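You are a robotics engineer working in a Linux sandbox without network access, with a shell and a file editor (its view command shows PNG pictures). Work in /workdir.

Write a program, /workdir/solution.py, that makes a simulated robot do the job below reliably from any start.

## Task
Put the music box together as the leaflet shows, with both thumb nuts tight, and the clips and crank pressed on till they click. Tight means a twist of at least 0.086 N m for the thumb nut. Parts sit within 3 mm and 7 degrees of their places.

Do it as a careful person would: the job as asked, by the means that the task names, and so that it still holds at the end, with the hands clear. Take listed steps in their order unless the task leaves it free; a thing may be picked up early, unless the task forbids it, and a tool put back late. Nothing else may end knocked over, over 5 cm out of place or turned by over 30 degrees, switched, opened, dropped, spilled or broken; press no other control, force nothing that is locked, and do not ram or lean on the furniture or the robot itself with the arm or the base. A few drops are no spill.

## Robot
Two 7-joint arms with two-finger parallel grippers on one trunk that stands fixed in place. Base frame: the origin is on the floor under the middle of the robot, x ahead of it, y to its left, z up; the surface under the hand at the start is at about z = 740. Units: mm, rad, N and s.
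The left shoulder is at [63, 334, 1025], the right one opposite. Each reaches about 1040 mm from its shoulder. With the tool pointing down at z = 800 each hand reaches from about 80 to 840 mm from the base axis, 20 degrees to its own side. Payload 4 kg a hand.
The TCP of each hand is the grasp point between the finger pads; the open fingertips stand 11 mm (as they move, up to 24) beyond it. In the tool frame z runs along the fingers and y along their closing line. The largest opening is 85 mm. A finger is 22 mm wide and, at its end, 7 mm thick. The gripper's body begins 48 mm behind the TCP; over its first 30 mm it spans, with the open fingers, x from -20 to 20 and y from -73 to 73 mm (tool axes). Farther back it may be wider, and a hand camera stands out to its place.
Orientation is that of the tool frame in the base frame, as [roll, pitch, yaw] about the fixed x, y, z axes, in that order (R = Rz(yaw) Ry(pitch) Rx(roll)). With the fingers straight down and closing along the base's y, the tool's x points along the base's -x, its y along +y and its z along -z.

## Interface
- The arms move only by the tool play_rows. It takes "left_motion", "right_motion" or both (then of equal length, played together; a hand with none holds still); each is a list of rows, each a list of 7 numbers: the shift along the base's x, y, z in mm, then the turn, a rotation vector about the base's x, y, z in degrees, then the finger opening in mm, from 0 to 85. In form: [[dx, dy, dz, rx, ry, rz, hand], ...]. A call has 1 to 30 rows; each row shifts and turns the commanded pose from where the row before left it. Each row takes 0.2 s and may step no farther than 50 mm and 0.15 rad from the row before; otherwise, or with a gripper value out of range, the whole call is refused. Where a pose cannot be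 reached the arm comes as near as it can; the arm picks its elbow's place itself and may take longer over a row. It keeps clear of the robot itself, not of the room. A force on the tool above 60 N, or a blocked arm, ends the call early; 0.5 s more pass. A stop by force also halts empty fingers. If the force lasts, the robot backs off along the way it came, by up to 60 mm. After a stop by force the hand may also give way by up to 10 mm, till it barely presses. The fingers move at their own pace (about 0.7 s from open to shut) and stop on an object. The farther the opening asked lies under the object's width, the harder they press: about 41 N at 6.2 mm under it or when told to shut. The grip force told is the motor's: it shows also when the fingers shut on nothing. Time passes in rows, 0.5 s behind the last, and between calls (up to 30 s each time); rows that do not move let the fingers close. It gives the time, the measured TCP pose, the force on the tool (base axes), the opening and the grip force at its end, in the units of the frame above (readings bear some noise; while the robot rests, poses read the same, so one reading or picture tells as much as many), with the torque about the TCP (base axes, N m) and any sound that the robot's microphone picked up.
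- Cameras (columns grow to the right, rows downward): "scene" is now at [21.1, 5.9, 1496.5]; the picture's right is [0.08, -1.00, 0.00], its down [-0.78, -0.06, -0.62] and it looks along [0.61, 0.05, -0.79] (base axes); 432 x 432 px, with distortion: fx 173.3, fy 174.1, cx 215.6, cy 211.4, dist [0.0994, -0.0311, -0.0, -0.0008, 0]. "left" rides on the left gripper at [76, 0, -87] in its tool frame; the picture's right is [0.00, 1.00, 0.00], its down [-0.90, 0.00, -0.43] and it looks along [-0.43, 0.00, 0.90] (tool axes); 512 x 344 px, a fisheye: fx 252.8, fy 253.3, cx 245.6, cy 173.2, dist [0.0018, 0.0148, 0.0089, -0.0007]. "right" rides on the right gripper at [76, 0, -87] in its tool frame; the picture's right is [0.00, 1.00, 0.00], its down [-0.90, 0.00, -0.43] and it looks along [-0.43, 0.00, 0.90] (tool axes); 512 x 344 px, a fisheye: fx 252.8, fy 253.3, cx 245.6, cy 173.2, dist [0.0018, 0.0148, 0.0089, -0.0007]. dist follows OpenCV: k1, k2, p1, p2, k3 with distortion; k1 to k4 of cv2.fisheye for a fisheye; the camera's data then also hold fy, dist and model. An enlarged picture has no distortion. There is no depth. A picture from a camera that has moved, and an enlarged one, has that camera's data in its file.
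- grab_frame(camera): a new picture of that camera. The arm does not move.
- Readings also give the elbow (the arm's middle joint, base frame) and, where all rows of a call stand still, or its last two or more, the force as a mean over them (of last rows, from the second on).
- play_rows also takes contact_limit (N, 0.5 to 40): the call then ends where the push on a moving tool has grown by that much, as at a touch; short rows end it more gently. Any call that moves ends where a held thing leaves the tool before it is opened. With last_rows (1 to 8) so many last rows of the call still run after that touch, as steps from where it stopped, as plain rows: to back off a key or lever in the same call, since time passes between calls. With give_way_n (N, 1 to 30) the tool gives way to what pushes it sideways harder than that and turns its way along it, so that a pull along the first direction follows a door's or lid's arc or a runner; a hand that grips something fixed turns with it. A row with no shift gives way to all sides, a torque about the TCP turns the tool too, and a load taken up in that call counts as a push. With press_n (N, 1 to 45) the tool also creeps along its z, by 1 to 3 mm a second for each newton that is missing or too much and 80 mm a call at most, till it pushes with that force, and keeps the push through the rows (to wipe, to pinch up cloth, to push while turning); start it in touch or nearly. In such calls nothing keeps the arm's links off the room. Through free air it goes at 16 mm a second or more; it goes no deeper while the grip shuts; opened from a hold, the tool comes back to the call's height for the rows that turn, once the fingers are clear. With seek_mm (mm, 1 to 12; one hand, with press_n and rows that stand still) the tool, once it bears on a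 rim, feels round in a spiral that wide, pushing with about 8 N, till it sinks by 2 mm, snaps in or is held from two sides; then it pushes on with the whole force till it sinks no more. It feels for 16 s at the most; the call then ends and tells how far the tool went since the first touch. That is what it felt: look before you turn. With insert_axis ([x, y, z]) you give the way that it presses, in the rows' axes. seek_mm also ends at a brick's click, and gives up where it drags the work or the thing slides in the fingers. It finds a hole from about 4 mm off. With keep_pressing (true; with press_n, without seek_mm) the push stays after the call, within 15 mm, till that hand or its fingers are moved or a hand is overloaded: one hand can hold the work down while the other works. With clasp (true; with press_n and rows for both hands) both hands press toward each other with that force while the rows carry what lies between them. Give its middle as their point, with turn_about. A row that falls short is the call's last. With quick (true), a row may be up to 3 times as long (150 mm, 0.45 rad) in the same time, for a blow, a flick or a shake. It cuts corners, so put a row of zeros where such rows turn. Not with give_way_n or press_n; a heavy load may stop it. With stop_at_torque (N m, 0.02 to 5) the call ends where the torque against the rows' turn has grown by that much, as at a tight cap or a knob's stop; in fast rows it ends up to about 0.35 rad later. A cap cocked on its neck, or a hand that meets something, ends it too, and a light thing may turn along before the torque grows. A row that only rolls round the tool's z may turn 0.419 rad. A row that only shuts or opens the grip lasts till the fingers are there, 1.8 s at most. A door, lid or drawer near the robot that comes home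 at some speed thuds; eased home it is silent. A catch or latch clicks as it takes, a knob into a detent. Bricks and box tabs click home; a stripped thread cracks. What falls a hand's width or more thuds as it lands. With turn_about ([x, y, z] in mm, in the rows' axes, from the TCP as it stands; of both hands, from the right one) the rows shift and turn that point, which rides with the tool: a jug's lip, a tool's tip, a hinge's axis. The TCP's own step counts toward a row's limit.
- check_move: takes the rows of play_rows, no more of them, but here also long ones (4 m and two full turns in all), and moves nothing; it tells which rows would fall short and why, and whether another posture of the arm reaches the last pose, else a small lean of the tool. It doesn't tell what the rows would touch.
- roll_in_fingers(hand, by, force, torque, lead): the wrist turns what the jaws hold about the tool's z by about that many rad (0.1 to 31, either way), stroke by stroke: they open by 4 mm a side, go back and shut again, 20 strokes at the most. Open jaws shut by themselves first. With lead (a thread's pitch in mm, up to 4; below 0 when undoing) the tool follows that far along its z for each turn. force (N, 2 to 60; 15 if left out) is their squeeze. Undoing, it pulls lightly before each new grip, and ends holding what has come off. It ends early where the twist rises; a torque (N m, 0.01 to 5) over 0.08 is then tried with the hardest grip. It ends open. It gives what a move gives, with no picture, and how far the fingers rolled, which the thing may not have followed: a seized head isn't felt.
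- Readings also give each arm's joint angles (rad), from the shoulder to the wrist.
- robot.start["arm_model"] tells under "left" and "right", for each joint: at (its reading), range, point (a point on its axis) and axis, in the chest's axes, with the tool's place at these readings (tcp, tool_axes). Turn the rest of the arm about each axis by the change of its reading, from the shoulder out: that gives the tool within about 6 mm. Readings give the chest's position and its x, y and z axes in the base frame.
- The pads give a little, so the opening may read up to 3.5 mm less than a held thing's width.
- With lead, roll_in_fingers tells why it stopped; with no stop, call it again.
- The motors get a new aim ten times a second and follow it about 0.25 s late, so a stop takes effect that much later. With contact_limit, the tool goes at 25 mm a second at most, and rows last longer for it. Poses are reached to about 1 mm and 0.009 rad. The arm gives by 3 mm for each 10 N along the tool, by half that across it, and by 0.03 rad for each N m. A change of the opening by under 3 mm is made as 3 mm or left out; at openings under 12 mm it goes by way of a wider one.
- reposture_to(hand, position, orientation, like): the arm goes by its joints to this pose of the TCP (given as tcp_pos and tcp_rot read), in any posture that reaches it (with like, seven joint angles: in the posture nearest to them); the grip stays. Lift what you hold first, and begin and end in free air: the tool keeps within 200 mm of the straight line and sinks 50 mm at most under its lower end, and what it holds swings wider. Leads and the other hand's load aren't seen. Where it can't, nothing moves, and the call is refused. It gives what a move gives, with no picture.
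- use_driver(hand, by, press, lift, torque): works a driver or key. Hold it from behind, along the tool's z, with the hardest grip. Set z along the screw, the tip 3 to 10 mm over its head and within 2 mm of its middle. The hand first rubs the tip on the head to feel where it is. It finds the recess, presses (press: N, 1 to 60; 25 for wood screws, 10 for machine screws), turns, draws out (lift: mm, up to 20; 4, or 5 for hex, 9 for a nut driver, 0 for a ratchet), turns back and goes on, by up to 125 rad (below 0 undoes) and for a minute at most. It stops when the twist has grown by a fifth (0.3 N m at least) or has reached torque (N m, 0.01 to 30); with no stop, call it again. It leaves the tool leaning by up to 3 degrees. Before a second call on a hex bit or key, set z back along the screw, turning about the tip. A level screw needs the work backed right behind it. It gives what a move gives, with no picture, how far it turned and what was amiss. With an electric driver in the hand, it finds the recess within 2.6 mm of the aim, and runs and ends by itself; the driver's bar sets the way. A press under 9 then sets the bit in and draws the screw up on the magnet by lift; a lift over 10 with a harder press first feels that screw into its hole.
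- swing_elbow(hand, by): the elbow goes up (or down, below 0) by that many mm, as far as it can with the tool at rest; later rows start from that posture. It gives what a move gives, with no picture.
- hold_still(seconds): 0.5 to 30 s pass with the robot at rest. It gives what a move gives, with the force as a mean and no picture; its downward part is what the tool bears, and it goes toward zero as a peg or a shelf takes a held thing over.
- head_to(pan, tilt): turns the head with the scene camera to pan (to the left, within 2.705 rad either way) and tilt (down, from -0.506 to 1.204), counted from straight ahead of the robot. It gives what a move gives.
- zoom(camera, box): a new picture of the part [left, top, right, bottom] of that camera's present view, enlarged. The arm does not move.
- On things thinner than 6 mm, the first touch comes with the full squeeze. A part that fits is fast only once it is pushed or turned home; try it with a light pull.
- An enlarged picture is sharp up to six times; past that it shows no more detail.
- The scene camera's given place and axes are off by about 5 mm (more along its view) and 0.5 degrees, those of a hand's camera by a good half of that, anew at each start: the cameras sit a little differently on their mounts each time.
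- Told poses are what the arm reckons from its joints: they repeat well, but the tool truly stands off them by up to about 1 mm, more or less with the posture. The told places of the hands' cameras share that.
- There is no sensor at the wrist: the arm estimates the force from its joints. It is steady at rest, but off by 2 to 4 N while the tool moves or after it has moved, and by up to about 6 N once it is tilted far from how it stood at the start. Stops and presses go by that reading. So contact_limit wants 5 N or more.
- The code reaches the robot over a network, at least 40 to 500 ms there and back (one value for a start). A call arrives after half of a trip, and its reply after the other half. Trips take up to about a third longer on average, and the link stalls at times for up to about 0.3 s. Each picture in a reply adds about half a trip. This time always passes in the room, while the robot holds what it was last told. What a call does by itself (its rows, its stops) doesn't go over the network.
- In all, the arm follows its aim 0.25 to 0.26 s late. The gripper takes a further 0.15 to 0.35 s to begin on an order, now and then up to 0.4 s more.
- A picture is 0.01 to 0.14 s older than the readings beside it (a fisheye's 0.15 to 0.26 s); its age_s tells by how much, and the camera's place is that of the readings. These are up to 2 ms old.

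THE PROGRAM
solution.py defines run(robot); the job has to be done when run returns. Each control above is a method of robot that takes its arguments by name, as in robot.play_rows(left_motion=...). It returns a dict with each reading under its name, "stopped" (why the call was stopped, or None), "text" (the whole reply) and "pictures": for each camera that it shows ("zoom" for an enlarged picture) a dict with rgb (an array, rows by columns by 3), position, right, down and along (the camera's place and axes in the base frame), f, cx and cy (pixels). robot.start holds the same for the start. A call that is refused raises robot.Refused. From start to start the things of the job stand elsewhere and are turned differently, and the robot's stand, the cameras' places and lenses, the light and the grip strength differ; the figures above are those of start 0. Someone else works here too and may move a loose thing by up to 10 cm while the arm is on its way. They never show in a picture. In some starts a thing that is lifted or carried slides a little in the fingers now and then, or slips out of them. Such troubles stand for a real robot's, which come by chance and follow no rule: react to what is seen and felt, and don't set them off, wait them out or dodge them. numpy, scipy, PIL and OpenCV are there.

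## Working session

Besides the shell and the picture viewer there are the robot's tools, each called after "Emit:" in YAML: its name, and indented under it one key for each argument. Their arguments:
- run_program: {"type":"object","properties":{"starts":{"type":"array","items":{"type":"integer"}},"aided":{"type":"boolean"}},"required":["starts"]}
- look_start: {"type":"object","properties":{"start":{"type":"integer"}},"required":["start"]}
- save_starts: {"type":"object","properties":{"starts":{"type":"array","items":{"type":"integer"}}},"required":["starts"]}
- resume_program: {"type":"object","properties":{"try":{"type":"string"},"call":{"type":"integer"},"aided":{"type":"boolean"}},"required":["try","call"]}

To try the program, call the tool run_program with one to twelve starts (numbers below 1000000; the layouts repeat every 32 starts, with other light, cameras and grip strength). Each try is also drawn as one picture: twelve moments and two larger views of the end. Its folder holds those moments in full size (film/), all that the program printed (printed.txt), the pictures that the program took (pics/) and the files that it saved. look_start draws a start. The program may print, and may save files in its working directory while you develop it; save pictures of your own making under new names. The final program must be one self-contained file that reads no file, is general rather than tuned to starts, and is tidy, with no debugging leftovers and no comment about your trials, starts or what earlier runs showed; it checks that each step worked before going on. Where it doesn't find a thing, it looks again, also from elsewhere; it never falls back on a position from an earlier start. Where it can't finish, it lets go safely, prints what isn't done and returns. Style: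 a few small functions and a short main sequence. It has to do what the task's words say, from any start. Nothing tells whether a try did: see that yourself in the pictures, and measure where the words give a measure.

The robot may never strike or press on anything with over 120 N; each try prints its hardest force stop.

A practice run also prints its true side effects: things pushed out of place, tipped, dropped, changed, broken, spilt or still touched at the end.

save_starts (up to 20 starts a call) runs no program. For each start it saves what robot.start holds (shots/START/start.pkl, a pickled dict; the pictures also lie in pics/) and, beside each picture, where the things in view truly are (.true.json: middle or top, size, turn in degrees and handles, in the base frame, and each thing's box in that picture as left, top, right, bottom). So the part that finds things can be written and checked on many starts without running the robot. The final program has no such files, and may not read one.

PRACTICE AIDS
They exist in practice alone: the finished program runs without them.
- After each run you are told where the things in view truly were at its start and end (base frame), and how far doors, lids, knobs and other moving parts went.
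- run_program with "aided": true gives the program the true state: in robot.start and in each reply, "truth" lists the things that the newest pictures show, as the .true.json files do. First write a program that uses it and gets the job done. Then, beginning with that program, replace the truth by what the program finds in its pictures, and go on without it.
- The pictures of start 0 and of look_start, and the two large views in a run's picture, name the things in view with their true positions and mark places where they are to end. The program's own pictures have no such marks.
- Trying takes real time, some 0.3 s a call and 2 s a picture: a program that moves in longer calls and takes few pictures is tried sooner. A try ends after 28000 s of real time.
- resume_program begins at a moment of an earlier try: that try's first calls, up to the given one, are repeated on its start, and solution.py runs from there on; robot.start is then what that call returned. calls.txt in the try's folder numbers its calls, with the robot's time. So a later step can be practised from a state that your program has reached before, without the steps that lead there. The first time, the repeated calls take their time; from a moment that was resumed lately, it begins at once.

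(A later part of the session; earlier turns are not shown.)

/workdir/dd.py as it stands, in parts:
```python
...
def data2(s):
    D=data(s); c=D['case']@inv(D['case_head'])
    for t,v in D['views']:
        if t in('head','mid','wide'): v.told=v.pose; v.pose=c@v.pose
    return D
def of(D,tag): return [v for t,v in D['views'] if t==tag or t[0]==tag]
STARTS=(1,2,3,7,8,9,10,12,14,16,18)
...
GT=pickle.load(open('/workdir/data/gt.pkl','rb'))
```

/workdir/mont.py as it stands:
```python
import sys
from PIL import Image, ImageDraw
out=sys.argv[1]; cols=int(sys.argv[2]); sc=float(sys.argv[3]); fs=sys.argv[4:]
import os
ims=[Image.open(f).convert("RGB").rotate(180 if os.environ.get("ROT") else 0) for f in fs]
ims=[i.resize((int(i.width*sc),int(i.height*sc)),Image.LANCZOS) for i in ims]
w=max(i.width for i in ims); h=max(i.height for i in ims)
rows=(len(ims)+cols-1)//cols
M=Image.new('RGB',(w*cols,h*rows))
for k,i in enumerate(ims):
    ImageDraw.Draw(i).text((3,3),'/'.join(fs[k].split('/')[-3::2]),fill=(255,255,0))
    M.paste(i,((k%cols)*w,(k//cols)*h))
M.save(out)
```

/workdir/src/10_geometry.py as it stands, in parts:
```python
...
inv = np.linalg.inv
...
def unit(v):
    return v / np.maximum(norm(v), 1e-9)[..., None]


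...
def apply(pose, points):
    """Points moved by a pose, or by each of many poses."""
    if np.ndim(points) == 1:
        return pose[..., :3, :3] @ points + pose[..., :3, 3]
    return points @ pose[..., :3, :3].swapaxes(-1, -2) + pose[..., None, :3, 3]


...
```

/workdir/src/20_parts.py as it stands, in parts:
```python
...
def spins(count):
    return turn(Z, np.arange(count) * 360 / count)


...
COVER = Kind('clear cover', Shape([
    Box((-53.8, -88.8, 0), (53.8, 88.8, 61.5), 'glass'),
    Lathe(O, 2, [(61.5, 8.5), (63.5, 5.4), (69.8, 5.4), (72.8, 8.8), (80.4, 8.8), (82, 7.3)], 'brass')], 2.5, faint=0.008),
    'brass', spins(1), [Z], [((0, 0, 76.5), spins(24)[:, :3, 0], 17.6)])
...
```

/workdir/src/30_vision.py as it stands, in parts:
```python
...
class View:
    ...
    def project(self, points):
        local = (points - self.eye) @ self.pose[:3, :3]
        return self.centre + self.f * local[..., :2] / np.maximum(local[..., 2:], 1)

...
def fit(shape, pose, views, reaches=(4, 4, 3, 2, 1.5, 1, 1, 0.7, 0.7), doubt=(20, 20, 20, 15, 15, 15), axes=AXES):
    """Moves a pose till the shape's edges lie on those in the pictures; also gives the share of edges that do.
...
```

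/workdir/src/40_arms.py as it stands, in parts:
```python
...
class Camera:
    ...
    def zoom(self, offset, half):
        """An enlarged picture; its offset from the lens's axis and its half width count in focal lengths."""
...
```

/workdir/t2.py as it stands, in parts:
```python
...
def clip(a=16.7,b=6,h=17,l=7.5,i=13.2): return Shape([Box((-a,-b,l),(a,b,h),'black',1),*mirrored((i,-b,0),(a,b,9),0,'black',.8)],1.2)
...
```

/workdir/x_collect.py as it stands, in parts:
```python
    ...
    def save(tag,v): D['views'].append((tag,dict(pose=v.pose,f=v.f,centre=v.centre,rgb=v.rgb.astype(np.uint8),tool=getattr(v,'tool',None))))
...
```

```bash
cd /workdir && cat src/50_planning.py src/60_bench.py src/70_skills.py dbg.py x1.py
```

```text
# ---------------------------------------------------------------- planning

class Terrain:
    """How high things stand over each square millimetre of the table."""
    CORNER, SIZE = np.array([-350, -650]), np.array([800, 1300])

    def __init__(self, things):
        top = np.full(self.SIZE, -8, np.float32)
        points = np.vstack([apply(pose, shape.cloud) for shape, pose in things])
        np.maximum.at(top, self.cells(points), points[:, 2])
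        self.tops = {0: cv2.morphologyEx(top, cv2.MORPH_CLOSE, np.ones((9, 9)))}

    def cells(self, points):
        return tuple(np.moveaxis(np.clip(points[..., :2] - self.CORNER + 0.5, 0, self.SIZE - 1).astype(int), -1, 0))

    def room(self, poses, points, margin):
        """For each pose, the least height of some points over what stands within a margin of them."""
        if margin not in self.tops:
            self.tops[margin] = cv2.dilate(self.tops[0], cv2.getStructuringElement(cv2.MORPH_ELLIPSE, (2 * margin + 1,) * 2))
        points = apply(poses, points)
        return (points[..., 2] - self.tops[margin][self.cells(points)]).min(-1)

    def effort(self, arm, tools, width, play):
        """How hard it is to come down to tool poses, open by some play round a width; endless where it can't be done."""
        cost = beyond(between(-tools[:, :3, 2], Z), 0, 68) + beyond(np.abs(tools[:, 2, 1]), 0, 0.6)
        for height in (0, 50):
            cost[cost < np.inf] += arm.strain(raised(tools[cost < np.inf], height)) / 2
        for points, margin, least in zip(hand_points(width, play), (1, 4, 12), (0.8, 2, 8)):
            left = cost < np.inf
            cost[left] += 0.5 * beyond(self.room(tools[left], points, margin), 3 * least, least)
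            cost[left] += 0.3 * (self.room(tools[left], points, 2 * margin + 2) < 0)
        return cost


@cache
def grasps_of(kind):
    """The ways to hold a kind of part: the tool's poses in its frame, the widths, and how poorly each one holds."""
    found, cloud = [], Shape(kind.shape.solids, 1.2).cloud
    settings = np.array(list(itertools.product(range(0, 360, 15), (-6, -3, 0, 3, 6), (1.5, 3, 4.5, 6, 8, 11, 15))))
    for middle, line, width in ((np.array(m), line, w) for m, lines, w in kind.pinches for line in lines):
        pinch, tip = frame(middle) @ tipping(Y, line), tip_of(width)
        tools = turn(Y, settings[:, 0]) @ frame(settings[:, 1:2] * X + (settings[:, 2:] - tip) * Z)
        points = apply(inv(pinch), cloud)
        proud = np.abs(points[:, 1]) - width / 2
        touched, others = (apply(inv(tools), p[::len(p) // 400 + 1]) for p in (points[np.abs(proud) < 0.5], points[proud > 0.8]))
        held = ((np.abs(touched[..., 0]) < 10) & (np.abs(touched[..., 2] - tip + 19) < 18)).sum(1)
        in_way = ((np.abs(others[..., 0]) < 12.5) & (others[..., 2] < tip + 1.5)).any(1)
        cost = 1.5 * beyond(held / held[~in_way].max(initial=1), 1, 0.3) + 0.03 * np.abs(settings[:, 1])
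        found += [(pinch @ tool, width, c) for tool, c in zip(tools[~in_way], cost[~in_way]) if c < np.inf]
    return tuple(map(np.array, zip(*found)))


def efforts(arm, terrain, poses, grasps, widths, play=3.5):
    """The effort of holding a part at each of some poses (rows) in each of some grasps (columns)."""
    cost = np.zeros((len(poses), len(grasps)))
    for width in set(widths):
        tools = poses[:, None] @ grasps[widths == width]
        cost[:, widths == width] = terrain.effort(arm, tools.reshape(-1, 4, 4), width, play).reshape(len(poses), -1)
    return cost


def straight(arm, start, end):
    """Poses on the straight line between two, turning the way round that the wrist allows."""
    lean = tipping(start[:3, 2], end[:3, 2])
    roll = np.degrees(angle_about(end[:3, 2], (lean @ start)[:3, 0], end[:3, 0]))
    twist, ways = np.r_[rotvec(lean), (end - start)[:3, 3]], []
    for angle in (roll, roll - np.copysign(360, roll)):
        shares = np.linspace(0, 1, int(max(norm(twist[3:]) / 34, np.hypot(angle, apart(lean, frame())) / 8)) + 2)
        ways.append(nudged(start, shares[:, None] * twist, start[:3, 3]) @ turn(Z, shares * angle))
    return min(ways, key=lambda way: np.abs(np.unwrap(arm.posture(way)[0][:, 6])).max())


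def route(arm, terrain, end, load):
    """A way for the hand, and the points of its load, up, across and down to a pose."""
    start, points = arm.pose, np.vstack([*hand_points(round(arm.read('finger_gap'), -1), 3), load])
    halfway = straight(arm, start, end)
    halfway = halfway[len(halfway) // 2]
    upright = frame(halfway[:3, 3], (tipping(halfway[:3, 2], -Z) @ halfway)[:3, :3])
    options = []
    for stops in ([], [upright], *([frame(back * X) @ pose for pose in poses]
                                   for back in (80, -80, -160) for poses in ([upright], [start, end], [start, upright, end]))):
        poses = [start, *stops, end]
        way = np.concatenate([straight(arm, a, b) for a, b in zip(poses, poses[1:])])
        lift = np.maximum(20 - terrain.room(way, points, 20), 0)
        steps = np.maximum(np.abs(np.subtract.outer(*[np.arange(len(way))] * 2)) - 2, 0)
        way = raised(way, (lift - 12 * steps).max(1))
        strain = np.minimum(arm.strain(way), 30)
        options.append((strain.max() + strain.mean() + lift.max() / 100 + len(way) / 15, [*way, end]))
    return min(options, key=lambda option: option[0])[1]


def viewpoint(arm, terrain, screens, point, distance, shunned=()):
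    """A tool pose from which, and from a little to either side of which, the hand's camera sees a point."""
    settings = np.array(list(itertools.product(range(0, 360, 45), (12, 24, 36), range(0, 360, 20)))).T
    cameras = frame(point) @ turn(Z, settings[0]) @ turn(Y, settings[1]) @ turn(Z, settings[2]) @ frame(distance * Z) @ turn(X, 172)
    tools, eyes = cameras @ inv(arm.mount), cameras[:, :3, 3]
    cost = sum(terrain.effort(arm, tools @ frame(side * Y + 25 * Z), OPEN, 0) for side in (-STEREO, STEREO))
    cost += apart(tools, arm.pose) / 200 + np.abs(settings[1] - 24) / 30 + sum(2 * (norm(eyes - eye) < 120) for eye in shunned)
    around = point + 12 * np.array([X, Y, -X, -Y]) + 6 * Z
    for index in np.argsort(cost)[:np.sum(cost < np.inf)]:
        if not any(shape.hides(apply(inv(pose), around), apply(inv(pose), eyes[index]), margin).any()
                   for shape, pose, margin in screens):
            return tools[index]
    if cost.min() == np.inf:
        raise Trouble('no camera can be brought over the place')
    return tools[np.argmin(cost + settings[1] / 10)]


# ---------------------------------------------------------------- what is known of the table

STEREO = 42
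TABLE = np.array([(-270, -560, -2), (230, 560, -2)])
CASE_TOP = np.array([(-75, -110, 46), (90, 110, 46)])
KIT = {CYLINDER: 1, COMB: 1, BLOCK: 1, DRAWER: 1, COVER: 1, FLYWHEEL: 1, CRANK: 1, NUT: 2, CLIP: 2}


@dataclass(eq=False)
class Part:
    kind: Kind
    pose: np.ndarray
    fitted: bool = False

    @property
    def middle(self):
        return apply(self.pose, self.kind.shape.middle)


class Bench:
    def __init__(self, robot):
        self.link = Link(robot)
        self.head, self.arms = Camera(self.link, 'scene'), [Arm(self.link, name) for name in ('left', 'right')]
        self.fixtures, self.parts, self.mistakes = [(BOARD, frame())], [], []
        self.busy = list(self.arms)

    def things(self, but=None):
        return self.fixtures + [(part.kind.shape, part.pose) for part in self.parts if part is not but]

    def screens(self, margin, but=None):
        return [(shape.opaque, pose, margin) for shape, pose in self.things(but)]

    def clear(self, but=None):
        """Sends the arms, or all but one, aside."""
        for arm in self.busy:
            if arm is not but:
                if arm.pose[2, 3] < 150:
                    self.travel(arm, arm.home)
                arm.go_home()
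        self.busy = [but] if but else []

    def travel(self, arm, tool, part=None, grasp=None):
        load = apply(inv(grasp), part.kind.shape.cloud[::len(part.kind.shape.cloud) // 400 + 1]) if part else np.zeros((0, 3))
        arm.glide(*route(arm, Terrain(self.things(part)), tool, load))

    def head_picture(self, point, half):
        sight = apply(inv(self.head.base @ self.head_pose), point)
        return self.head.zoom(sight[:2] / sight[2], half)

    def head_pictures(self):
        return [self.head_picture((-35, y, 10), 0) for y in (420, 140, -140, -420)]

    def hand_pictures(self, arm, point, radius, but=None, shunned=()):
        """Two pictures of a ball of space, from a little apart."""
        self.clear(arm)
        distance = np.clip(1.5 * radius + 130, 235, 380)
        tool = viewpoint(arm, Terrain(self.things()), self.screens(4, but), point, distance, shunned)
        self.travel(arm, tool @ frame(-STEREO * Y))
        arm.set_gap(OPEN)
        views = [arm.picture(point, radius)]
        arm.glide(tool @ frame(STEREO * Y))
        return views + [arm.picture(point, radius)]

    def find_board(self):
        """Finds the board with the case, and the leaflet behind it, with the head."""
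        self.clear()
        for pan, tilt in ((0, 0.85), (0.4, 0.8), (-0.4, 0.8)):
            self.link.call('head_to', pan=pan, tilt=tilt)
            view = self.head.zoom(np.zeros(2), 0.72)
            self.head_pose = inv(self.head.base) @ view.pose
            case, score = best(spot(CASE, 'walnut', [Z], view, np.array([(300, -700, 0), (1100, 700, 0)])))
            if score > 0.5:
                case = frame(case[:3, 3] * (1, 1, 0), (tipping(case[:3, 2], Z) @ case)[:3, :3])
                kit, score = best(match(BOARD, case @ spin, [view], (0.3, 0.3, 2, 8, 8, 8), 'mat', 2) for spin in spins(2))
            if score > 0.55:
                self.head.base, view.pose = inv(kit) @ self.head.base, inv(kit) @ view.pose
                for arm in self.arms:
                    arm.base = inv(frame(kit[:3, 3] * (1, 1, 0), (tipping(kit[:3, 2], Z) @ kit)[:3, :3])) @ arm.base
                leaflet, score = best(spot(LEAFLET, 'steel', [turn(Y, -30)[:3, 2]], view, np.array([(120, -700, -2), (1200, 700, 0)])))
                self.fixtures += [(LEAFLET, leaflet)] if score > 0.4 else []
                return
        raise Trouble('the case is nowhere to be seen')

    def align(self, arm):
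        """Finds how an arm's camera sits, and where the kit is for that arm."""
        self.clear(arm)
        self.travel(arm, viewpoint(arm, Terrain(self.things()), [], np.array([-40, 230 * arm.outward, 0]), 300))
        arm.set_gap(OPEN)
        arm.calibrate()
        kit, score = match(CASE, frame(), self.hand_pictures(arm, 45 * Z, 135), (0.01, 0.01, 1, 7, 7, 2), 'walnut')
        if score < 0.55:
            raise Trouble(f'the {arm.name} camera does not find the case')
        arm.base = inv(frame(kit[:3, 3], (tipping(kit[:3, 2], Z) @ kit)[:3, :3])) @ arm.base

    def missing(self, kind):
        return KIT[kind] - sum(part.kind is kind for part in self.parts)

    def sort_out(self, views, area, least):
        """Takes note of the missing parts that pictures seem to show, the large ones first."""
        for kind in filter(self.missing, KIT):
            for view in views:
                view.screens = self.screens(3)
            finds = [find for view in views for find in spot(kind.shape, kind.colour, kind.ups, view, area)]
            for pose, score in sorted(finds, key=lambda find: -find[1]):
                part = Part(kind, pose)
                known = any(norm(other.middle - part.middle) < 18 for other in self.parts + self.mistakes if other.kind is kind)
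                if score > least and self.missing(kind) and not known:
                    self.parts.append(part)

    def survey(self, least=0.53):
        self.clear()
        self.sort_out(self.head_pictures(), TABLE, least)

    def inspect(self, arm, part):
        """Measures a part's pose from close by; gives the pictures."""
        views = self.hand_pictures(arm, part.middle, part.kind.shape.radius + 14, part)
        for view in views:
            view.screens += self.screens(-2, part)
        pose, score = recognise(part.kind, part.pose, views)
        if score < 0.5:
            self.parts.remove(part)
            self.mistakes.append(part)
            raise Trouble(f'the {part.kind.name} is not where it seemed to be')
        part.pose = part.kind.like(pose, frame())
        return views


# ---------------------------------------------------------------- taking and carrying

@dataclass(eq=False)
class Hold:
    """A part in a hand."""
    arm: Arm
    part: Part
    grasp: np.ndarray   # the tool's pose in the part's frame
    width: float

    def check(self):
        """Makes sure that the part is still between the fingers, and notes where that puts it."""
        self.part.pose = self.arm.pose @ inv(self.grasp)
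        if self.arm.read('finger_gap') < 3:
            raise Trouble(f'the {self.part.kind.name} is not in the fingers')

    def look(self):
        """Measures how the part sits in the fingers."""
        self.check()
        kind, expected = self.part.kind, self.part.pose
        views = [self.arm.picture(self.part.middle, kind.shape.radius + 4)]
        pose, score = fit(kind.shape, expected, views, (1.5, 1.5, 1, 0.7, 0.5, 0.4, 0.4), (3, 3, 3, 1, 1, 1))
        slid, slid_score = match(kind.shape, expected, views, (8, 8, 8, 3, 3, 3), fine=0.4)
        if slid_score > score + 0.03:
            pose, score = slid, slid_score
        self.part.pose = kind.like(pose, expected)
        self.grasp = inv(self.part.pose) @ views[0].tool
        return score

    def release(self, play=3.5):
        self.part.pose = self.arm.pose @ inv(self.grasp)
        self.arm.set_gap(self.width + 2 * play)


def take(bench, arm, part, grasp, width, views):
    """Comes down on a part, looks once more, shuts the fingers on it and lifts it."""
    kind, tool, terrain = part.kind, part.pose @ grasp, Terrain(bench.things())
    bench.travel(arm, raised(tool, 45))
    views = [*views, arm.picture(part.middle, kind.shape.radius + 8)]
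    pose, score = match(kind.shape, part.pose, views[-1:], (2, 2, 2, 1.5, 1.5, 0.7), fine=0.5)
    if score < 0.45:
        raise Trouble(f'the {kind.name} has been moved')
    part.pose = kind.like(pose, part.pose)
    tool = part.pose @ grasp
    arm.set_gap(width + 2 * min((7, 5, 3.5), key=lambda play: terrain.effort(arm, tool[None], width, play)[0]))
    arm.settle(raised(tool, 30), 0.5)
    arm.play(tool, pause=1, contact_limit=10)
    arm.set_gap(0)
    hold = Hold(arm, part, inv(part.pose) @ arm.pose, width)
    arm.glide(raised(tool, 45), pace=12)
    hold.look()
    return hold


def plan(bench, part, goal, fits=None):
    kind = part.kind
    grasps, widths, poorness = grasps_of(kind)
    if fits:
        poorness = poorness + fits(grasps)
    here, there, options = Terrain(bench.things()), Terrain(bench.things(part)), []
    for arm in bench.arms:
        taking = efforts(arm, here, part.pose @ kind.twins, grasps, widths)
        cost = taking + poorness + efforts(arm, there, goal @ kind.twins, grasps, widths).min(0)
        twin, index = np.unravel_index(np.argmin(cost), cost.shape)
        options.append((cost.min(), arm, kind.twins[twin] @ grasps[index], widths[index]))
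    return min(options, key=lambda option: option[0])


def sight_case(bench, hold, point):
    """Where the case is, as the camera of the hand that holds a part over it sees it."""
    view = hold.arm.picture(point, 110)
    view.screens += bench.screens(2)[1:]
    kit, score = match(CASE, frame(), [view], (0.3, 0.3, 0.4, 1.5, 1.5, 1.5), fine=0.5)
    return kit


# ---- development hooks (not part of the final program)
import pickle, time as _time, traceback
from PIL import Image
np.set_printoptions(precision=2,suppress=True,linewidth=200)
_LOG=open('log.txt','w'); _N=[0]; _CALLS=[0]; _T0=_time.process_time()
def log(*a): print(*a,file=_LOG,flush=True)
def brief(p): return f'{p[:3,3]} r{np.degrees(rotvec(p))}'
def _draw(view,items,size=512):
    im=(255*(view.rgb/255)**.75).astype(np.uint8); k=size/im.shape[0]; im=cv2.resize(im,None,fx=k,fy=k)
    for shape,pose in items:
        p,t,w=shape.outline(apply(inv(pose),view.eye)); p=apply(pose,p); s=view.shows(p)
        for (u,v),ww in zip((view.project(p[s])+.5)*k-.5,w[s]): cv2.circle(im,(int(u*16),int(v*16)),9,(0,255,0) if ww>.9 else (255,0,255),-1,cv2.LINE_AA,4)
    return im
def shot(view,items,name):
    _N[0]+=1; im=_draw(view,items); cv2.putText(im,f'{_N[0]} {name}',(4,18),0,.6,(255,255,0),2); Image.fromarray(im).save(f'd{_N[0]:03d}.jpg',quality=88); return _N[0]
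_NAMES={id(k.shape):k.name.split()[-1] for k in KIT}; _NAMES.update({id(CASE):'case',id(BOARD):'board'})
_depth=[0]
def _wrap(f):
    def g(shape,pose,views,*a,**k):
        _depth[0]+=1
        try: r=f(shape,pose,views,*a,**k)
        finally: _depth[0]-=1
        if _depth[0]==0:
            sh=getattr(shape,'shape',shape); nm=_NAMES.get(id(sh),'other')
            n=shot(views[-1],[(sh,r[0])],f'{nm} {r[1]:.2f}')
            kind=[k for k in KIT if k.shape is sh]; q=kind[0].like(r[0],pose) if kind else r[0]
            tw=twist_between(pose,q,apply(pose,sh.middle))
            log(f'  d{n} {f.__name__} {nm} {r[1]:.2f} at {apply(q,sh.middle)} moved {tw[3:]} {np.degrees(tw[:3])}')
            pickle.dump(dict(name=nm,prior=pose,pose=r[0],score=r[1],args=a,views=[dict(pose=v.pose,f=v.f,centre=v.centre,rgb=v.rgb.astype(np.uint8),tool=getattr(v,'tool',None),
              screens=[(s.boxes,s.rods,p,m) for s,p,m in v.screens]) for v in views]),open(f'd{n:03d}.pkl','wb')) if KEEP else 0
        return r
    return g
KEEP=True
match=_wrap(match); recognise=_wrap(recognise)
_call=Link.call
def _logged(self,name,**a):
    _CALLS[0]+=1
    try: r=_call(self,name,**a)
    except Trouble as t: log('  REFUSED',t); raise
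    if name not in('zoom','head_to'):
        side=a.get('hand') or ('left' if 'left_motion' in a else 'right'); arm=[x for x in _ARMS if x.name==side][0]
        rows=np.array(a.get(side+'_motion',[[0]*7])); opts={k:v for k,v in a.items() if k not in('left_motion','right_motion','position','orientation','like','hand')}
        extra={k:v for k,v in r.items() if not k.startswith(('left_','right_','chest','head')) and k not in('text','pictures','t','truth') and v}
        dj=(np.array(arm.read('joint angles'))-arm.posture(arm.pose)[0]+np.pi)%(2*np.pi)-np.pi
        log(f'{_CALLS[0]} {side[0]} {name[:4]} n{len(rows)} d{rows[:,:3].sum(0)} -> {arm.pose[:3,3]} F{np.array(arm.read("force")).round(1)} g{arm.read("finger_gap"):.1f}/{arm.read("grip_force"):.0f} dj{np.abs(dj).max():.2f}',opts or '',extra or '')
    return r
Link.call=_logged
_ARMS=[]; _ainit=Arm.__init__
def _ai(self,*a): _ainit(self,*a); _ARMS.append(self)
Arm.__init__=_ai
def fetch(bench,kind,goal,fits=None):
    part=[p for p in bench.parts if p.kind is kind and not p.fitted][0]
    arm=min(bench.arms,key=lambda a:norm(apply(a.base,a.shoulder)-part.middle))
    views=bench.inspect(arm,part)
    cost,a2,grasp,width=plan(bench,part,goal,fits); log('PLAN',kind.name,cost,a2.name,brief(grasp),width)
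    if cost==np.inf: raise Trouble('no plan')
    if a2 is not arm:
        old=part.pose; views=bench.inspect(a2,part); part.pose=kind.like(part.pose,old)
    return take(bench,a2,part,grasp,width,views)
def bring(bench,hold,goal,back):
    arm,kind=hold.arm,hold.part.kind
    goals=goal@kind.twins; goal=goals[np.argmin(efforts(arm,Terrain(bench.things(hold.part)),goals,hold.grasp[None],np.array([hold.width])))]
    bench.travel(arm,frame(back+10*unit(back))@goal@hold.grasp,hold.part,hold.grasp)
    hold.look(); kit=sight_case(bench,hold,goal[:3,3])
    arm.settle(kit@frame(back+2*unit(back))@goal@hold.grasp)
    hold.look(); kit=sight_case(bench,hold,goal[:3,3])
    arm.settle(kit@frame(back+2*unit(back))@goal@hold.grasp)
    return kit@goal
def drop_in(bench,kind,goal,depth,fits=None):
    hold=fetch(bench,kind,goal,fits); arm=hold.arm
    g=bring(bench,hold,goal,depth*Z)
    r=arm.play(raised(g,-2)@hold.grasp,pace=2,contact_limit=7); log('INSERT',kind.name,brief(inv(g)@arm.pose@inv(hold.grasp)))
    return hold,g
def finish(bench,hold,goal):
    hold.release(); hold.arm.glide(raised(hold.arm.pose,45),pace=15); hold.part.fitted=True; hold.part.pose=goal
def run(robot):
    bench=Bench(robot)
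    try:
        bench.find_board(); bench.survey()
        for p in bench.parts: log(p.kind.name,p.middle)
        for arm in bench.arms[::-1]: bench.align(arm)
        goal=frame((18,-6,70)); hold,g=drop_in(bench,CYLINDER,goal,11); log(bench.link.readings['text']); finish(bench,hold,goal)
        goal=frame((18,50,68.5)); hold,g=drop_in(bench,CLIP,goal,8)
        for f in (10,20,35):
            r=hold.arm.play(pause=6,press_n=f,insert_axis=[0,0,-1]); log('PRESS',brief(inv(g)@hold.arm.pose@inv(hold.grasp)))
        log(r['text']); hold.look(); finish(bench,hold,goal)
        goal=frame((-34,-8,56)); hold,g=drop_in(bench,BLOCK,goal,36); finish(bench,hold,goal)
        goal=frame((-34,-8,66)); hold,g=drop_in(bench,COMB,goal,16); finish(bench,hold,goal)
        goal=frame((-34,16,79.5)); hold,g=drop_in(bench,NUT,goal,10,lambda G:np.where((np.abs(G[:,2,2])>.999)&(norm(G[:,:2,3])<.1),0,np.inf))
        for i in range(3):
            r=bench.link.call('roll_in_fingers',hand=hold.arm.name,by=25,lead=1.0,torque=.15); log('ROLL',brief(inv(g)@hold.arm.pose@inv(hold.grasp))); log(r['text'][:600])
        finish(bench,hold,goal)
        for v in bench.hand_pictures(hold.arm,60*Z,90): shot(v,[],'end')
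    except Exception: log(traceback.format_exc())
    log('cpu',_time.process_time()-_T0)
```

```bash
cd /workdir && rm -f v/a.png; ls runs/009_start0 | head -80 | tr '\n' ' '; python3 mont.py v/a.png 3 1 runs/009_start0/d019.jpg runs/009_start0/d020.jpg runs/009_start0/d021.jpg runs/009_start0/d042.jpg runs/009_start0/d044.jpg runs/009_start0/d045.jpg
```

```text
calls.txt d001.jpg d001.pkl d002.jpg d002.pkl d003.jpg d003.pkl d004.jpg d004.pkl d005.jpg d005.pkl d006.jpg d006.pkl d007.jpg d007.pkl d008.jpg d008.pkl d009.jpg d009.pkl d010.jpg d010.pkl d011.jpg d011.pkl d012.jpg d012.pkl d013.jpg d013.pkl d014.jpg d014.pkl d015.jpg d015.pkl d016.jpg d016.pkl d017.jpg d017.pkl d018.jpg d018.pkl d019.jpg d019.pkl d020.jpg d020.pkl d021.jpg d021.pkl d022.jpg d022.pkl d023.jpg d023.pkl d024.jpg d024.pkl d025.jpg d025.pkl d026.jpg d026.pkl d027.jpg d027.pkl d028.jpg d028.pkl d029.jpg d029.pkl d030.jpg d030.pkl d031.jpg d031.pkl d032.jpg d032.pkl d033.jpg d033.pkl d034.jpg d034.pkl d035.jpg d035.pkl d036.jpg d036.pkl d037.jpg d037.pkl d038.jpg d038.pkl d039.jpg d039.pkl d040.jpg 
```

View /workdir/v/a.png

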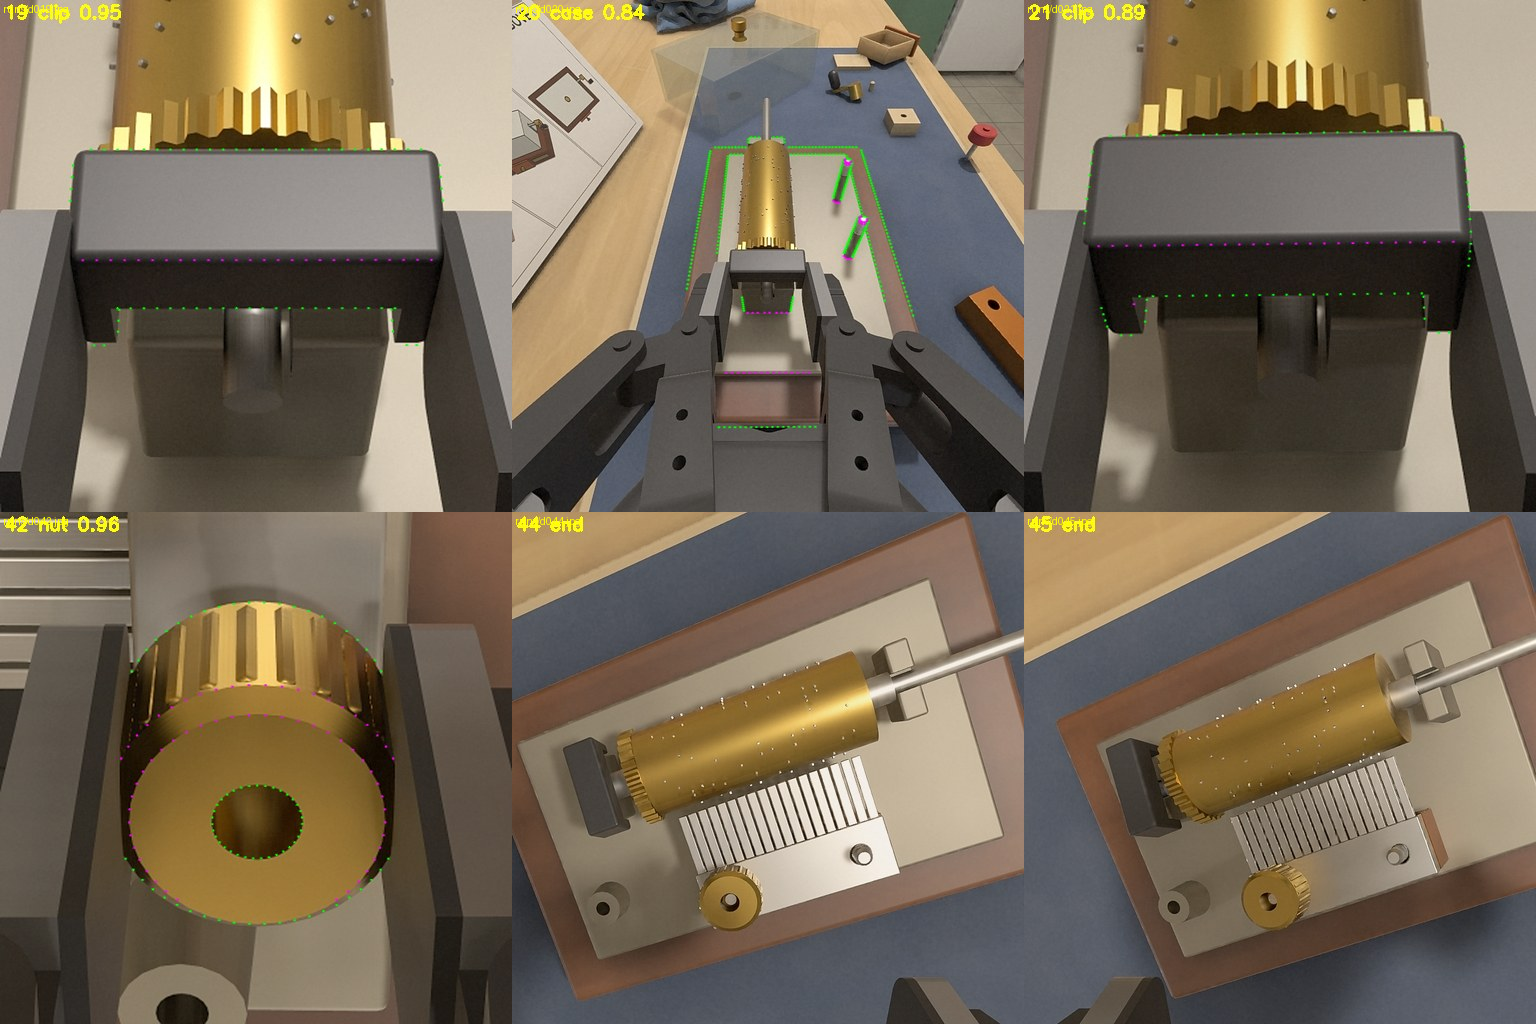

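```bash
cd /workdir && grep -nE '^(7[5-9]|8[0-9]|90) ' runs/009_start0/log.txt | cut -c1-170; sed -n '78,92p' runs/009_start0/calls.txt | cut -c1-150
```

```text
103:76 l play n2 d[ 0.96 -0.87 -8.38] -> [17.83 72.39 94.62] F[-5.1  0.4  3. ] g33.6/40 dj0.98  {"left joints allow a turn about the tool's z of": [1.92, -5.411]}
104:77 l play n2 d[ 0.16  0.03 -0.58] -> [18.04 72.47 93.52] F[-4.3  0.3  2.7] g33.6/40 dj0.98  {"left joints allow a turn about the tool's z of": [1.92, -5.411]}
105:78 l play n2 d[-0.04 -0.07  0.52] -> [18.04 72.47 94.62] F[-3.5  0.2  3.2] g33.6/41 dj0.98  {"left joints allow a turn about the tool's z of": [1.92, -5.411]}
106:79 l play n2 d[-0.04 -0.07 -0.58] -> [17.83 72.29 93.72] F[-3.4  0.7  3.6] g33.6/41 dj0.98  {"left joints allow a turn about the tool's z of": [1.92, -5.411]}
109:82 l play n2 d[0.42 0.15 0.26] -> [19.13 72.29 93.32] F[-4.2  0.5  3.2] g33.6/41 dj0.98  {"left joints allow a turn about the tool's z of": [1.92, -5.411]}
110:83 l play n2 d[-0.88  0.05  0.66] -> [17.94 72.48 94.72] F[-4.   0.1  2.5] g33.6/41 dj0.98  {"left joints allow a turn about the tool's z of": [1.92, -5.411]}
111:84 l play n2 d[ 0.32 -0.05 -0.74] -> [17.93 72.38 94.62] F[-3.9  0.1  2.6] g33.6/41 dj0.98  {"left joints allow a turn about the tool's z of": [1.92, -5.411]}
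112:85 l play n2 d[ 0.32  0.05 -0.64] -> [18.75 72.62 93.12] F[-4.5 -0.1  3.1] g33.6/40 dj0.98  {"left joints allow a turn about the tool's z of": [1.92, -5.411]}
113:86 l play n6 d[ -0.46  -0.28 -11.14] -> [18.75 72.52 91.32] F[-4.4 -0.3  4.2] g33.6/41 dj0.99 {'contact_limit': 7} {'stopped': "stopped in row 5 (left hand): the forc
115:87 l play n6 d[0. 0. 0.] -> [18.94 72.4  91.42] F[-6.   0.7  9.8] g33.6/41 dj0.98 {'press_n': 10, 'insert_axis': [0, 0, -1]} {"left joints allow a turn about the tool
117:88 l play n6 d[0. 0. 0.] -> [19.04 72.4  91.22] F[-8.   2.  20.4] g33.6/41 dj0.98 {'press_n': 20, 'insert_axis': [0, 0, -1]} {"left joints allow a turn about the tool
119:89 l play n6 d[0. 0. 0.] -> [19.28 71.67 87.12] F[-8.1  1.  32.3] g34.4/41 dj0.99 {'press_n': 35, 'insert_axis': [0, 0, -1]} {"left joints allow a turn about the tool
78 146.6 s play_rows
79 147.7 s play_rows
80 147.8 s zoom
81 148.3 s zoom
82 149.8 s play_rows
83 150.9 s play_rows
84 152.0 s play_rows
85 153.0 s play_rows
86 154.8 s play_rows
87 156.6 s play_rows
88 158.5 s play_rows
89 160.4 s play_rows
90 160.6 s zoom
91 162.8 s play_rows
92 164.5 s play_rows
```

```bash
cd /workdir && cat > solution.py <<'EOF'
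import numpy as np
from PIL import Image
def say(r,tag):
    ex={k:v for k,v in r.items() if not k.startswith(('left','right','chest','head')) and k not in('text','pictures','truth') and v}
    print(tag,r['left_tcp_pos'],r['left_force'],r['left_finger_gap'],str(ex)[:420])
def run(robot):
    say(robot.start,'start')
    still=[[0]*6+[0]]
    r=robot.play_rows(left_motion=still*4,press_n=10,seek_mm=2,insert_axis=[0,0,-1]); say(r,'seek10')
    print(r['text'].split('head pan')[-1])
    robot.zoom(camera='left',box=[180,60,320,200])
    for f in (20,30,45):
        r=robot.play_rows(left_motion=still*8,press_n=f,insert_axis=[0,0,-1]); say(r,f'press{f}')
        robot.zoom(camera='left',box=[180,60,320,200])
EOF
```

```text
(no output)
```

Emit:
resume_program:
  try: "009_start0"
  call: 86

```text
start 0: the program ran to its end; ended at 167 s after 8 calls; force stops 0; side effects: music case is still touched; music clip2 is still touched; picture: runs/010_start0/film.png
truly, at the start (base frame, mm): pin cylinder middle [675.0, 388.0, 772.0], turned 5.0 degrees; comb block middle [500.0, 132.0, 758.0], turned 115.0 degrees; steel comb middle [500.0, 282.0, 759.0], turned -85.0 degrees; flywheel middle [460.0, -65.0, 767.0], turned -6.0 degrees; trinket drawer middle [503.0, -315.0, 764.0], turned -47.0 degrees; clear cover middle [715.0, -190.0, 789.0], turned 52.0 degrees; bearing clip middle [758.0, 312.0, 746.0], turned 167.0 degrees; bearing clip middle [499.0, 397.0, 754.0], turned 124.0 degrees; thumb nut middle [523.0, 479.0, 755.0], turned 147.0 degrees; thumb nut middle [426.0, 167.0, 752.0], turned -135.0 degrees; crank middle [581.0, -188.0, 763.0], turned 55.0 degrees; music box work board middle [600.0, 79.0, 758.0], turned -85.0 degrees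; music box case middle [645.0, 83.0, 789.0], turned -85.0 degrees
truly, at the end (base frame, mm): pin cylinder middle [666.0, 50.0, 818.0], turned 4.0 degrees; comb block middle [500.0, 132.0, 758.0], turned 115.0 degrees; steel comb middle [500.0, 282.0, 759.0], turned -85.0 degrees; flywheel middle [461.0, -65.0, 767.0], turned -6.0 degrees; trinket drawer middle [503.0, -315.0, 764.0], turned -47.0 degrees; clear cover middle [715.0, -190.0, 789.0], turned 52.0 degrees; bearing clip middle [758.0, 312.0, 746.0], turned 167.0 degrees; bearing clip middle [659.0, 134.0, 825.0], turned 94.0 degrees; thumb nut middle [523.0, 479.0, 755.0], turned 147.0 degrees; thumb nut middle [426.0, 167.0, 752.0], turned -135.0 degrees; crank middle [581.0, -188.0, 763.0], turned 55.0 degrees; music box case middle [645.0, 83.0, 789.0], turned -85.0 degrees; music box work board middle [600.0, 79.0, 758.0], turned -85.0 degrees; music box leaflet middle [943.0, 91.0, 873.0], turned -96.0 degrees
start [658.8, 156.7, 839.8] [-4.4, -0.3, 4.2] 33.6 {'stopped': "stopped in row 5 (left hand): the force on the tool changed by as much as was asked; the commanded pose now lies on the row's line, as far along as the tool got", 't': 154.8, 'stopped in row 5 (left hand)': "the force on the tool changed by as much as was asked; the commanded pose now lies on the row's line, as far along as the tool got", 'arm_model': {'left': {'at': [0.59586, 0.41923, 1.20323, 1.52402, 
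seek10 [656.9, 157.1, 832.8] [-4.5, -0.2, 6.1] 33.6 {'stopped': 'stopped in row 4 (left hand): it sank and bears again, or is held from two sides; the commanded pose is now the measured one', 't': 159.1, 'the left tool went since the first touch': [-1.9, 0.7, -7.1], 'stopped in row 4 (left hand)': 'it sank and bears again, or is held from two sides; the commanded pose is now the measured one'}
, tilt: [0.002, 0.85]
stopped in row 4 (left hand): it sank and bears again, or is held from two sides; the commanded pose is now the measured one
press20 [657.5, 156.8, 832.0] [-7.4, 2.0, 20.0] 33.6 {'t': 161.7}
press30 [657.5, 157.5, 830.8] [-9.9, 3.2, 30.2] 33.6 {'t': 164.2, 'heard': 'snap'}
press45 [657.8, 155.5, 814.1] [-11.1, 2.4, 43.4] 33.6 {'t': 166.8}
```

```bash
cd /workdir
cat dd.py dv.py | head -90
```

```text
from dv import *
import pickle
def mkview(d):
    v=View.__new__(View); v.pose=d['pose']; v.f=d['f']; v.centre=d['centre']; v.rgb=d['rgb'].astype(np.float32); v.size=np.array(v.rgb.shape[1::-1]); v.slopes={}; v.tool=d['tool']
    v.screens=[] if v.tool is None else [(Shape(fingers(d.get('gap',85),tip_of(d.get('gap',85)))),v.tool,.7)]
    return v
def data(s):
    D=pickle.load(open(f'/workdir/data/{s}.pkl','rb')); D['views']=[(t,mkview(d)) for t,d in D['views']]; return D
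def data2(s):
    D=data(s); c=D['case']@inv(D['case_head'])
    for t,v in D['views']:
        if t in('head','mid','wide'): v.told=v.pose; v.pose=c@v.pose
    return D
def of(D,tag): return [v for t,v in D['views'] if t==tag or t[0]==tag]
STARTS=(1,2,3,7,8,9,10,12,14,16,18)
KINDS={k.name:k for k in (CYLINDER,CLIP,FLYWHEEL,BLOCK,COMB,NUT,DRAWER,CRANK,COVER)}
GT=pickle.load(open('/workdir/data/gt.pkl','rb'))
# dev: loads src and adds drawing + dimension fitting
from dev import *
import os
for _f in sorted(glob.glob('/workdir/src/*.py')): exec(compile(open(_f).read(),_f,'exec'))
def draw(view,items,crop=None,size=500,gamma=.75):
    pts=[]
    for shape,pose in items:
        p,t,w=shape.outline(apply(inv(pose),view.eye)); p=apply(pose,p); s=view.shows(p); pts.append((view.project(p[s]),w[s]))
    im=(255*(view.rgb/255)**gamma).astype(np.uint8)
    if crop and len(pts[0][0]):
        a=pts[0][0]; c=(a.min(0)+a.max(0))/2; h=(a.max(0)-a.min(0)).max()/2*crop
    else: c=view.size/2; h=view.size.max()/2
    k=size/2/h; M=np.array([[k,0,size/2-k*c[0]],[0,k,size/2-k*c[1]]])
    im=cv2.warpAffine(im,M,(size,size),flags=cv2.INTER_CUBIC)
    for a,w in pts:
        for (u,v),ww in zip(a@M[:,:2].T+M[:,2],w): cv2.circle(im,(int(u*16),int(v*16)),10,(0,255,0) if ww>.9 else (255,0,255),-1,cv2.LINE_AA,4)
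    return im
def fit_dims(make,dims,groups,free,iters=4,reaches=(2,1.5,1,.7),faint=.02):
    """groups: list of [pose,[views]]; each has own pose"""
    dims=dict(dims)
    for it in range(iters):
        sh=make(**dims); reach=reaches[min(it,len(reaches)-1)]
        alt=[make(**{**dims,k:dims[k]+.02}) for k in free]
        H=np.eye(len(free))/2**2; g=np.zeros(len(free))
        from scipy.spatial import cKDTree
        sc=[]
        for G in groups:
            G[0],s=fit(sh,G[0],G[1],(reach*1.5,reach,reach)); sc.append(s)
            rows=[];ws=[];es=[]
            for i,v in enumerate(G[1]):
                mid=apply(G[0],sh.middle); px=max(reach*v.scale(mid),2.5)
                p,r,e,w,c=edge_errors(sh,G[0],v,px)
                J=[]
                for a in alt:
                    q=apply(G[0],a.outline(apply(inv(G[0]),v.eye))[0]); d,ix=cKDTree(q).query(p)
                    J.append(np.where(d<.1,dot(q[ix]-p,r)/.02,0))
                ex=np.zeros((len(p),3*len(G[1]))); ex[:,3*i:3*i+3]=r
                rows.append(np.c_[np.array(J).T,np.cross(p-mid,r),r,ex]); ws.append(w*c/(e**2+(.3*px)**2)); es.append(e)
            A=np.vstack(rows);w=np.concatenate(ws);e=np.concatenate(es); n=len(free)
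            N=A.T@(A*w[:,None]); b=A.T@(e*w); N[n:,n:]+=np.diag(np.r_[np.ones(6)*1e-2,np.ones(3*len(G[1]))*25]); 
            K=N[:n,n:]@inv(N[n:,n:]); H+=N[:n,:n]-K@N[n:,:n]; g+=b[:n]-K@b[n:]
        st=np.linalg.solve(H,g)
        for k,s in zip(free,st): dims[k]+=float(s)
    sd=np.sqrt(np.diag(inv(H)))
    print(' '.join(f'{k}={dims[k]:.2f}({s:.2f})' for k,s in zip(free,sd)),'\nscores',np.array(sc))
    return dims
```

```bash
cd /workdir && cat > m_cov.py <<'EOF'
from dd import *
from PIL import Image
print(list(GT.items())[0][0], type(list(GT.items())[0][1]))
ims=[]
for s in STARTS:
    D=data2(s); tags=[t for t,v in D['views'] if 'cover' in str(t)]
    print(s,tags)
    for t,v in D['views']:
        if 'cover' in str(t) and len(ims)<6 and s in(1,2,3,7,8,9) and t==tags[0] and not any(s==q for q,_ in ims):
            g=v.rgb; b=cv2.GaussianBlur(g,(0,0),12); ims.append((s,np.clip(cv2.GaussianBlur(g,(0,0),.8)*3.5-2.5*b,0,255).astype(np.uint8)))
Image.fromarray(np.vstack([np.hstack([i for _,i in ims[:3]]),np.hstack([i for _,i in ims[3:6]])])).save('v/a.png')
EOF
rm -f v/a.png; python3 m_cov.py
```

```text
1 <class 'list'>
1 [('clear cover', (664.0, -464.0, 789.0)), ('clear cover', (664.0, -464.0, 789.0))]
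2 [('clear cover', (800.0, -330.0, 788.0)), ('clear cover', (800.0, -330.0, 788.0))]
3 [('clear cover', (832.0, -319.0, 788.0)), ('clear cover', (832.0, -319.0, 788.0))]
7 [('clear cover', (649.0, -365.0, 789.0)), ('clear cover', (649.0, -365.0, 789.0))]
8 [('clear cover', (837.0, -390.0, 789.0)), ('clear cover', (837.0, -390.0, 789.0))]
9 [('clear cover', (670.0, -353.0, 789.0)), ('clear cover', (670.0, -353.0, 789.0))]
10 [('clear cover', (690.0, -401.0, 789.0)), ('clear cover', (690.0, -401.0, 789.0))]
12 [('clear cover', (698.0, -324.0, 788.0)), ('clear cover', (698.0, -324.0, 788.0))]
14 [('clear cover', (625.0, -424.0, 789.0)), ('clear cover', (625.0, -424.0, 789.0))]
16 [('clear cover', (723.0, -309.0, 787.0)), ('clear cover', (723.0, -309.0, 787.0))]
18 [('clear cover', (675.0, -373.0, 789.0)), ('clear cover', (675.0, -373.0, 789.0))]
```

View /workdir/v/a.png

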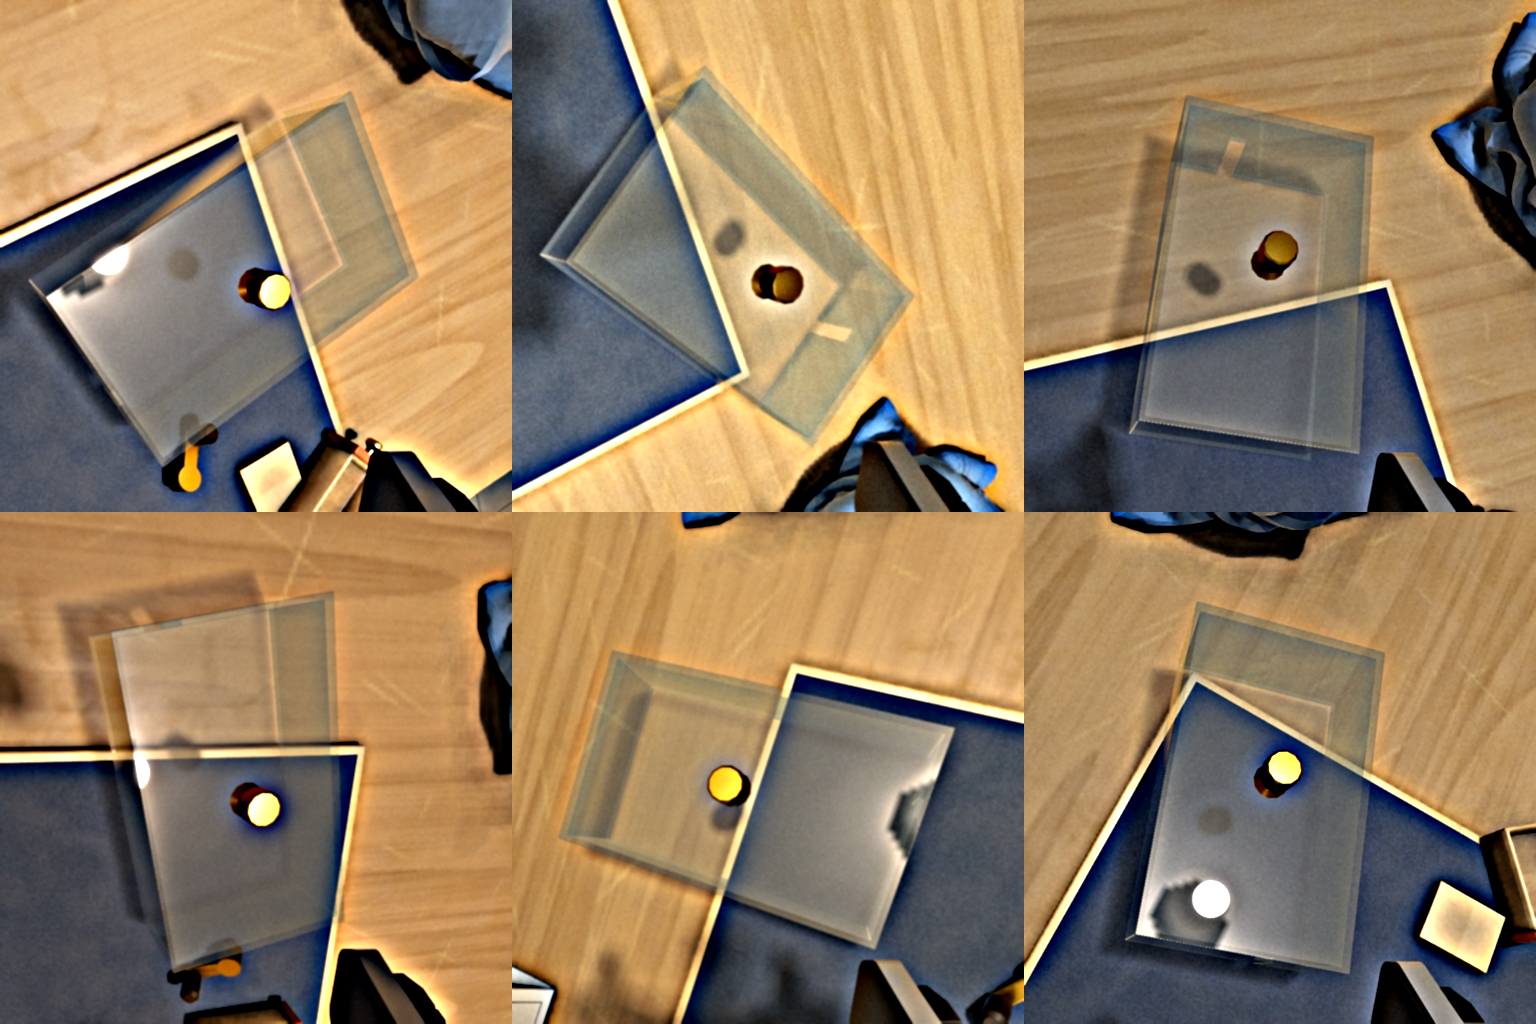

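```bash
cd /workdir && cat > m_cov.py <<'EOF'
from dd import *
from PIL import Image
rows=[];P={}
for s in STARTS:
    D=data2(s); vs=of(D,'clear cover'); g=[x for x in GT[s] if 'cover' in str(x[0])][0]
    pose=[x for x in g if isinstance(x,np.ndarray) and x.shape==(4,4)][0]
    pose,sc=fit(COVER.shape,pose,vs); P[s]=pose; col=[]
    for sp in spins(2):
        for v in vs:
            xs,zs=np.meshgrid(np.arange(-10,46,.5),np.arange(64,-4,-.5)); p=apply(pose@sp,np.stack([xs,0*xs-87.5,zs],-1).reshape(-1,3)).reshape(*xs.shape,3)
            im=cv2.remap(v.rgb,v.project(p).astype(np.float32),None,cv2.INTER_LINEAR); im=np.clip((im-im.mean((0,1)))*6+128,0,255).astype(np.uint8); im[:2]=0; im[:,:2]=0
            ang=unit(apply(inv(pose@sp),v.eye)-(18,-87.5,20))[1]; cv2.putText(im,f'{s} {ang:.2f}',(3,14),0,.45,(255,0,0),1); col.append(im)
    rows.append(np.vstack(col))
Image.fromarray(np.hstack(rows)).save('v/a.png'); pickle.dump(P,open('data/cov.pkl','wb'))
EOF
rm -f v/a.png; python3 m_cov.py
```

```text
(no output)
```

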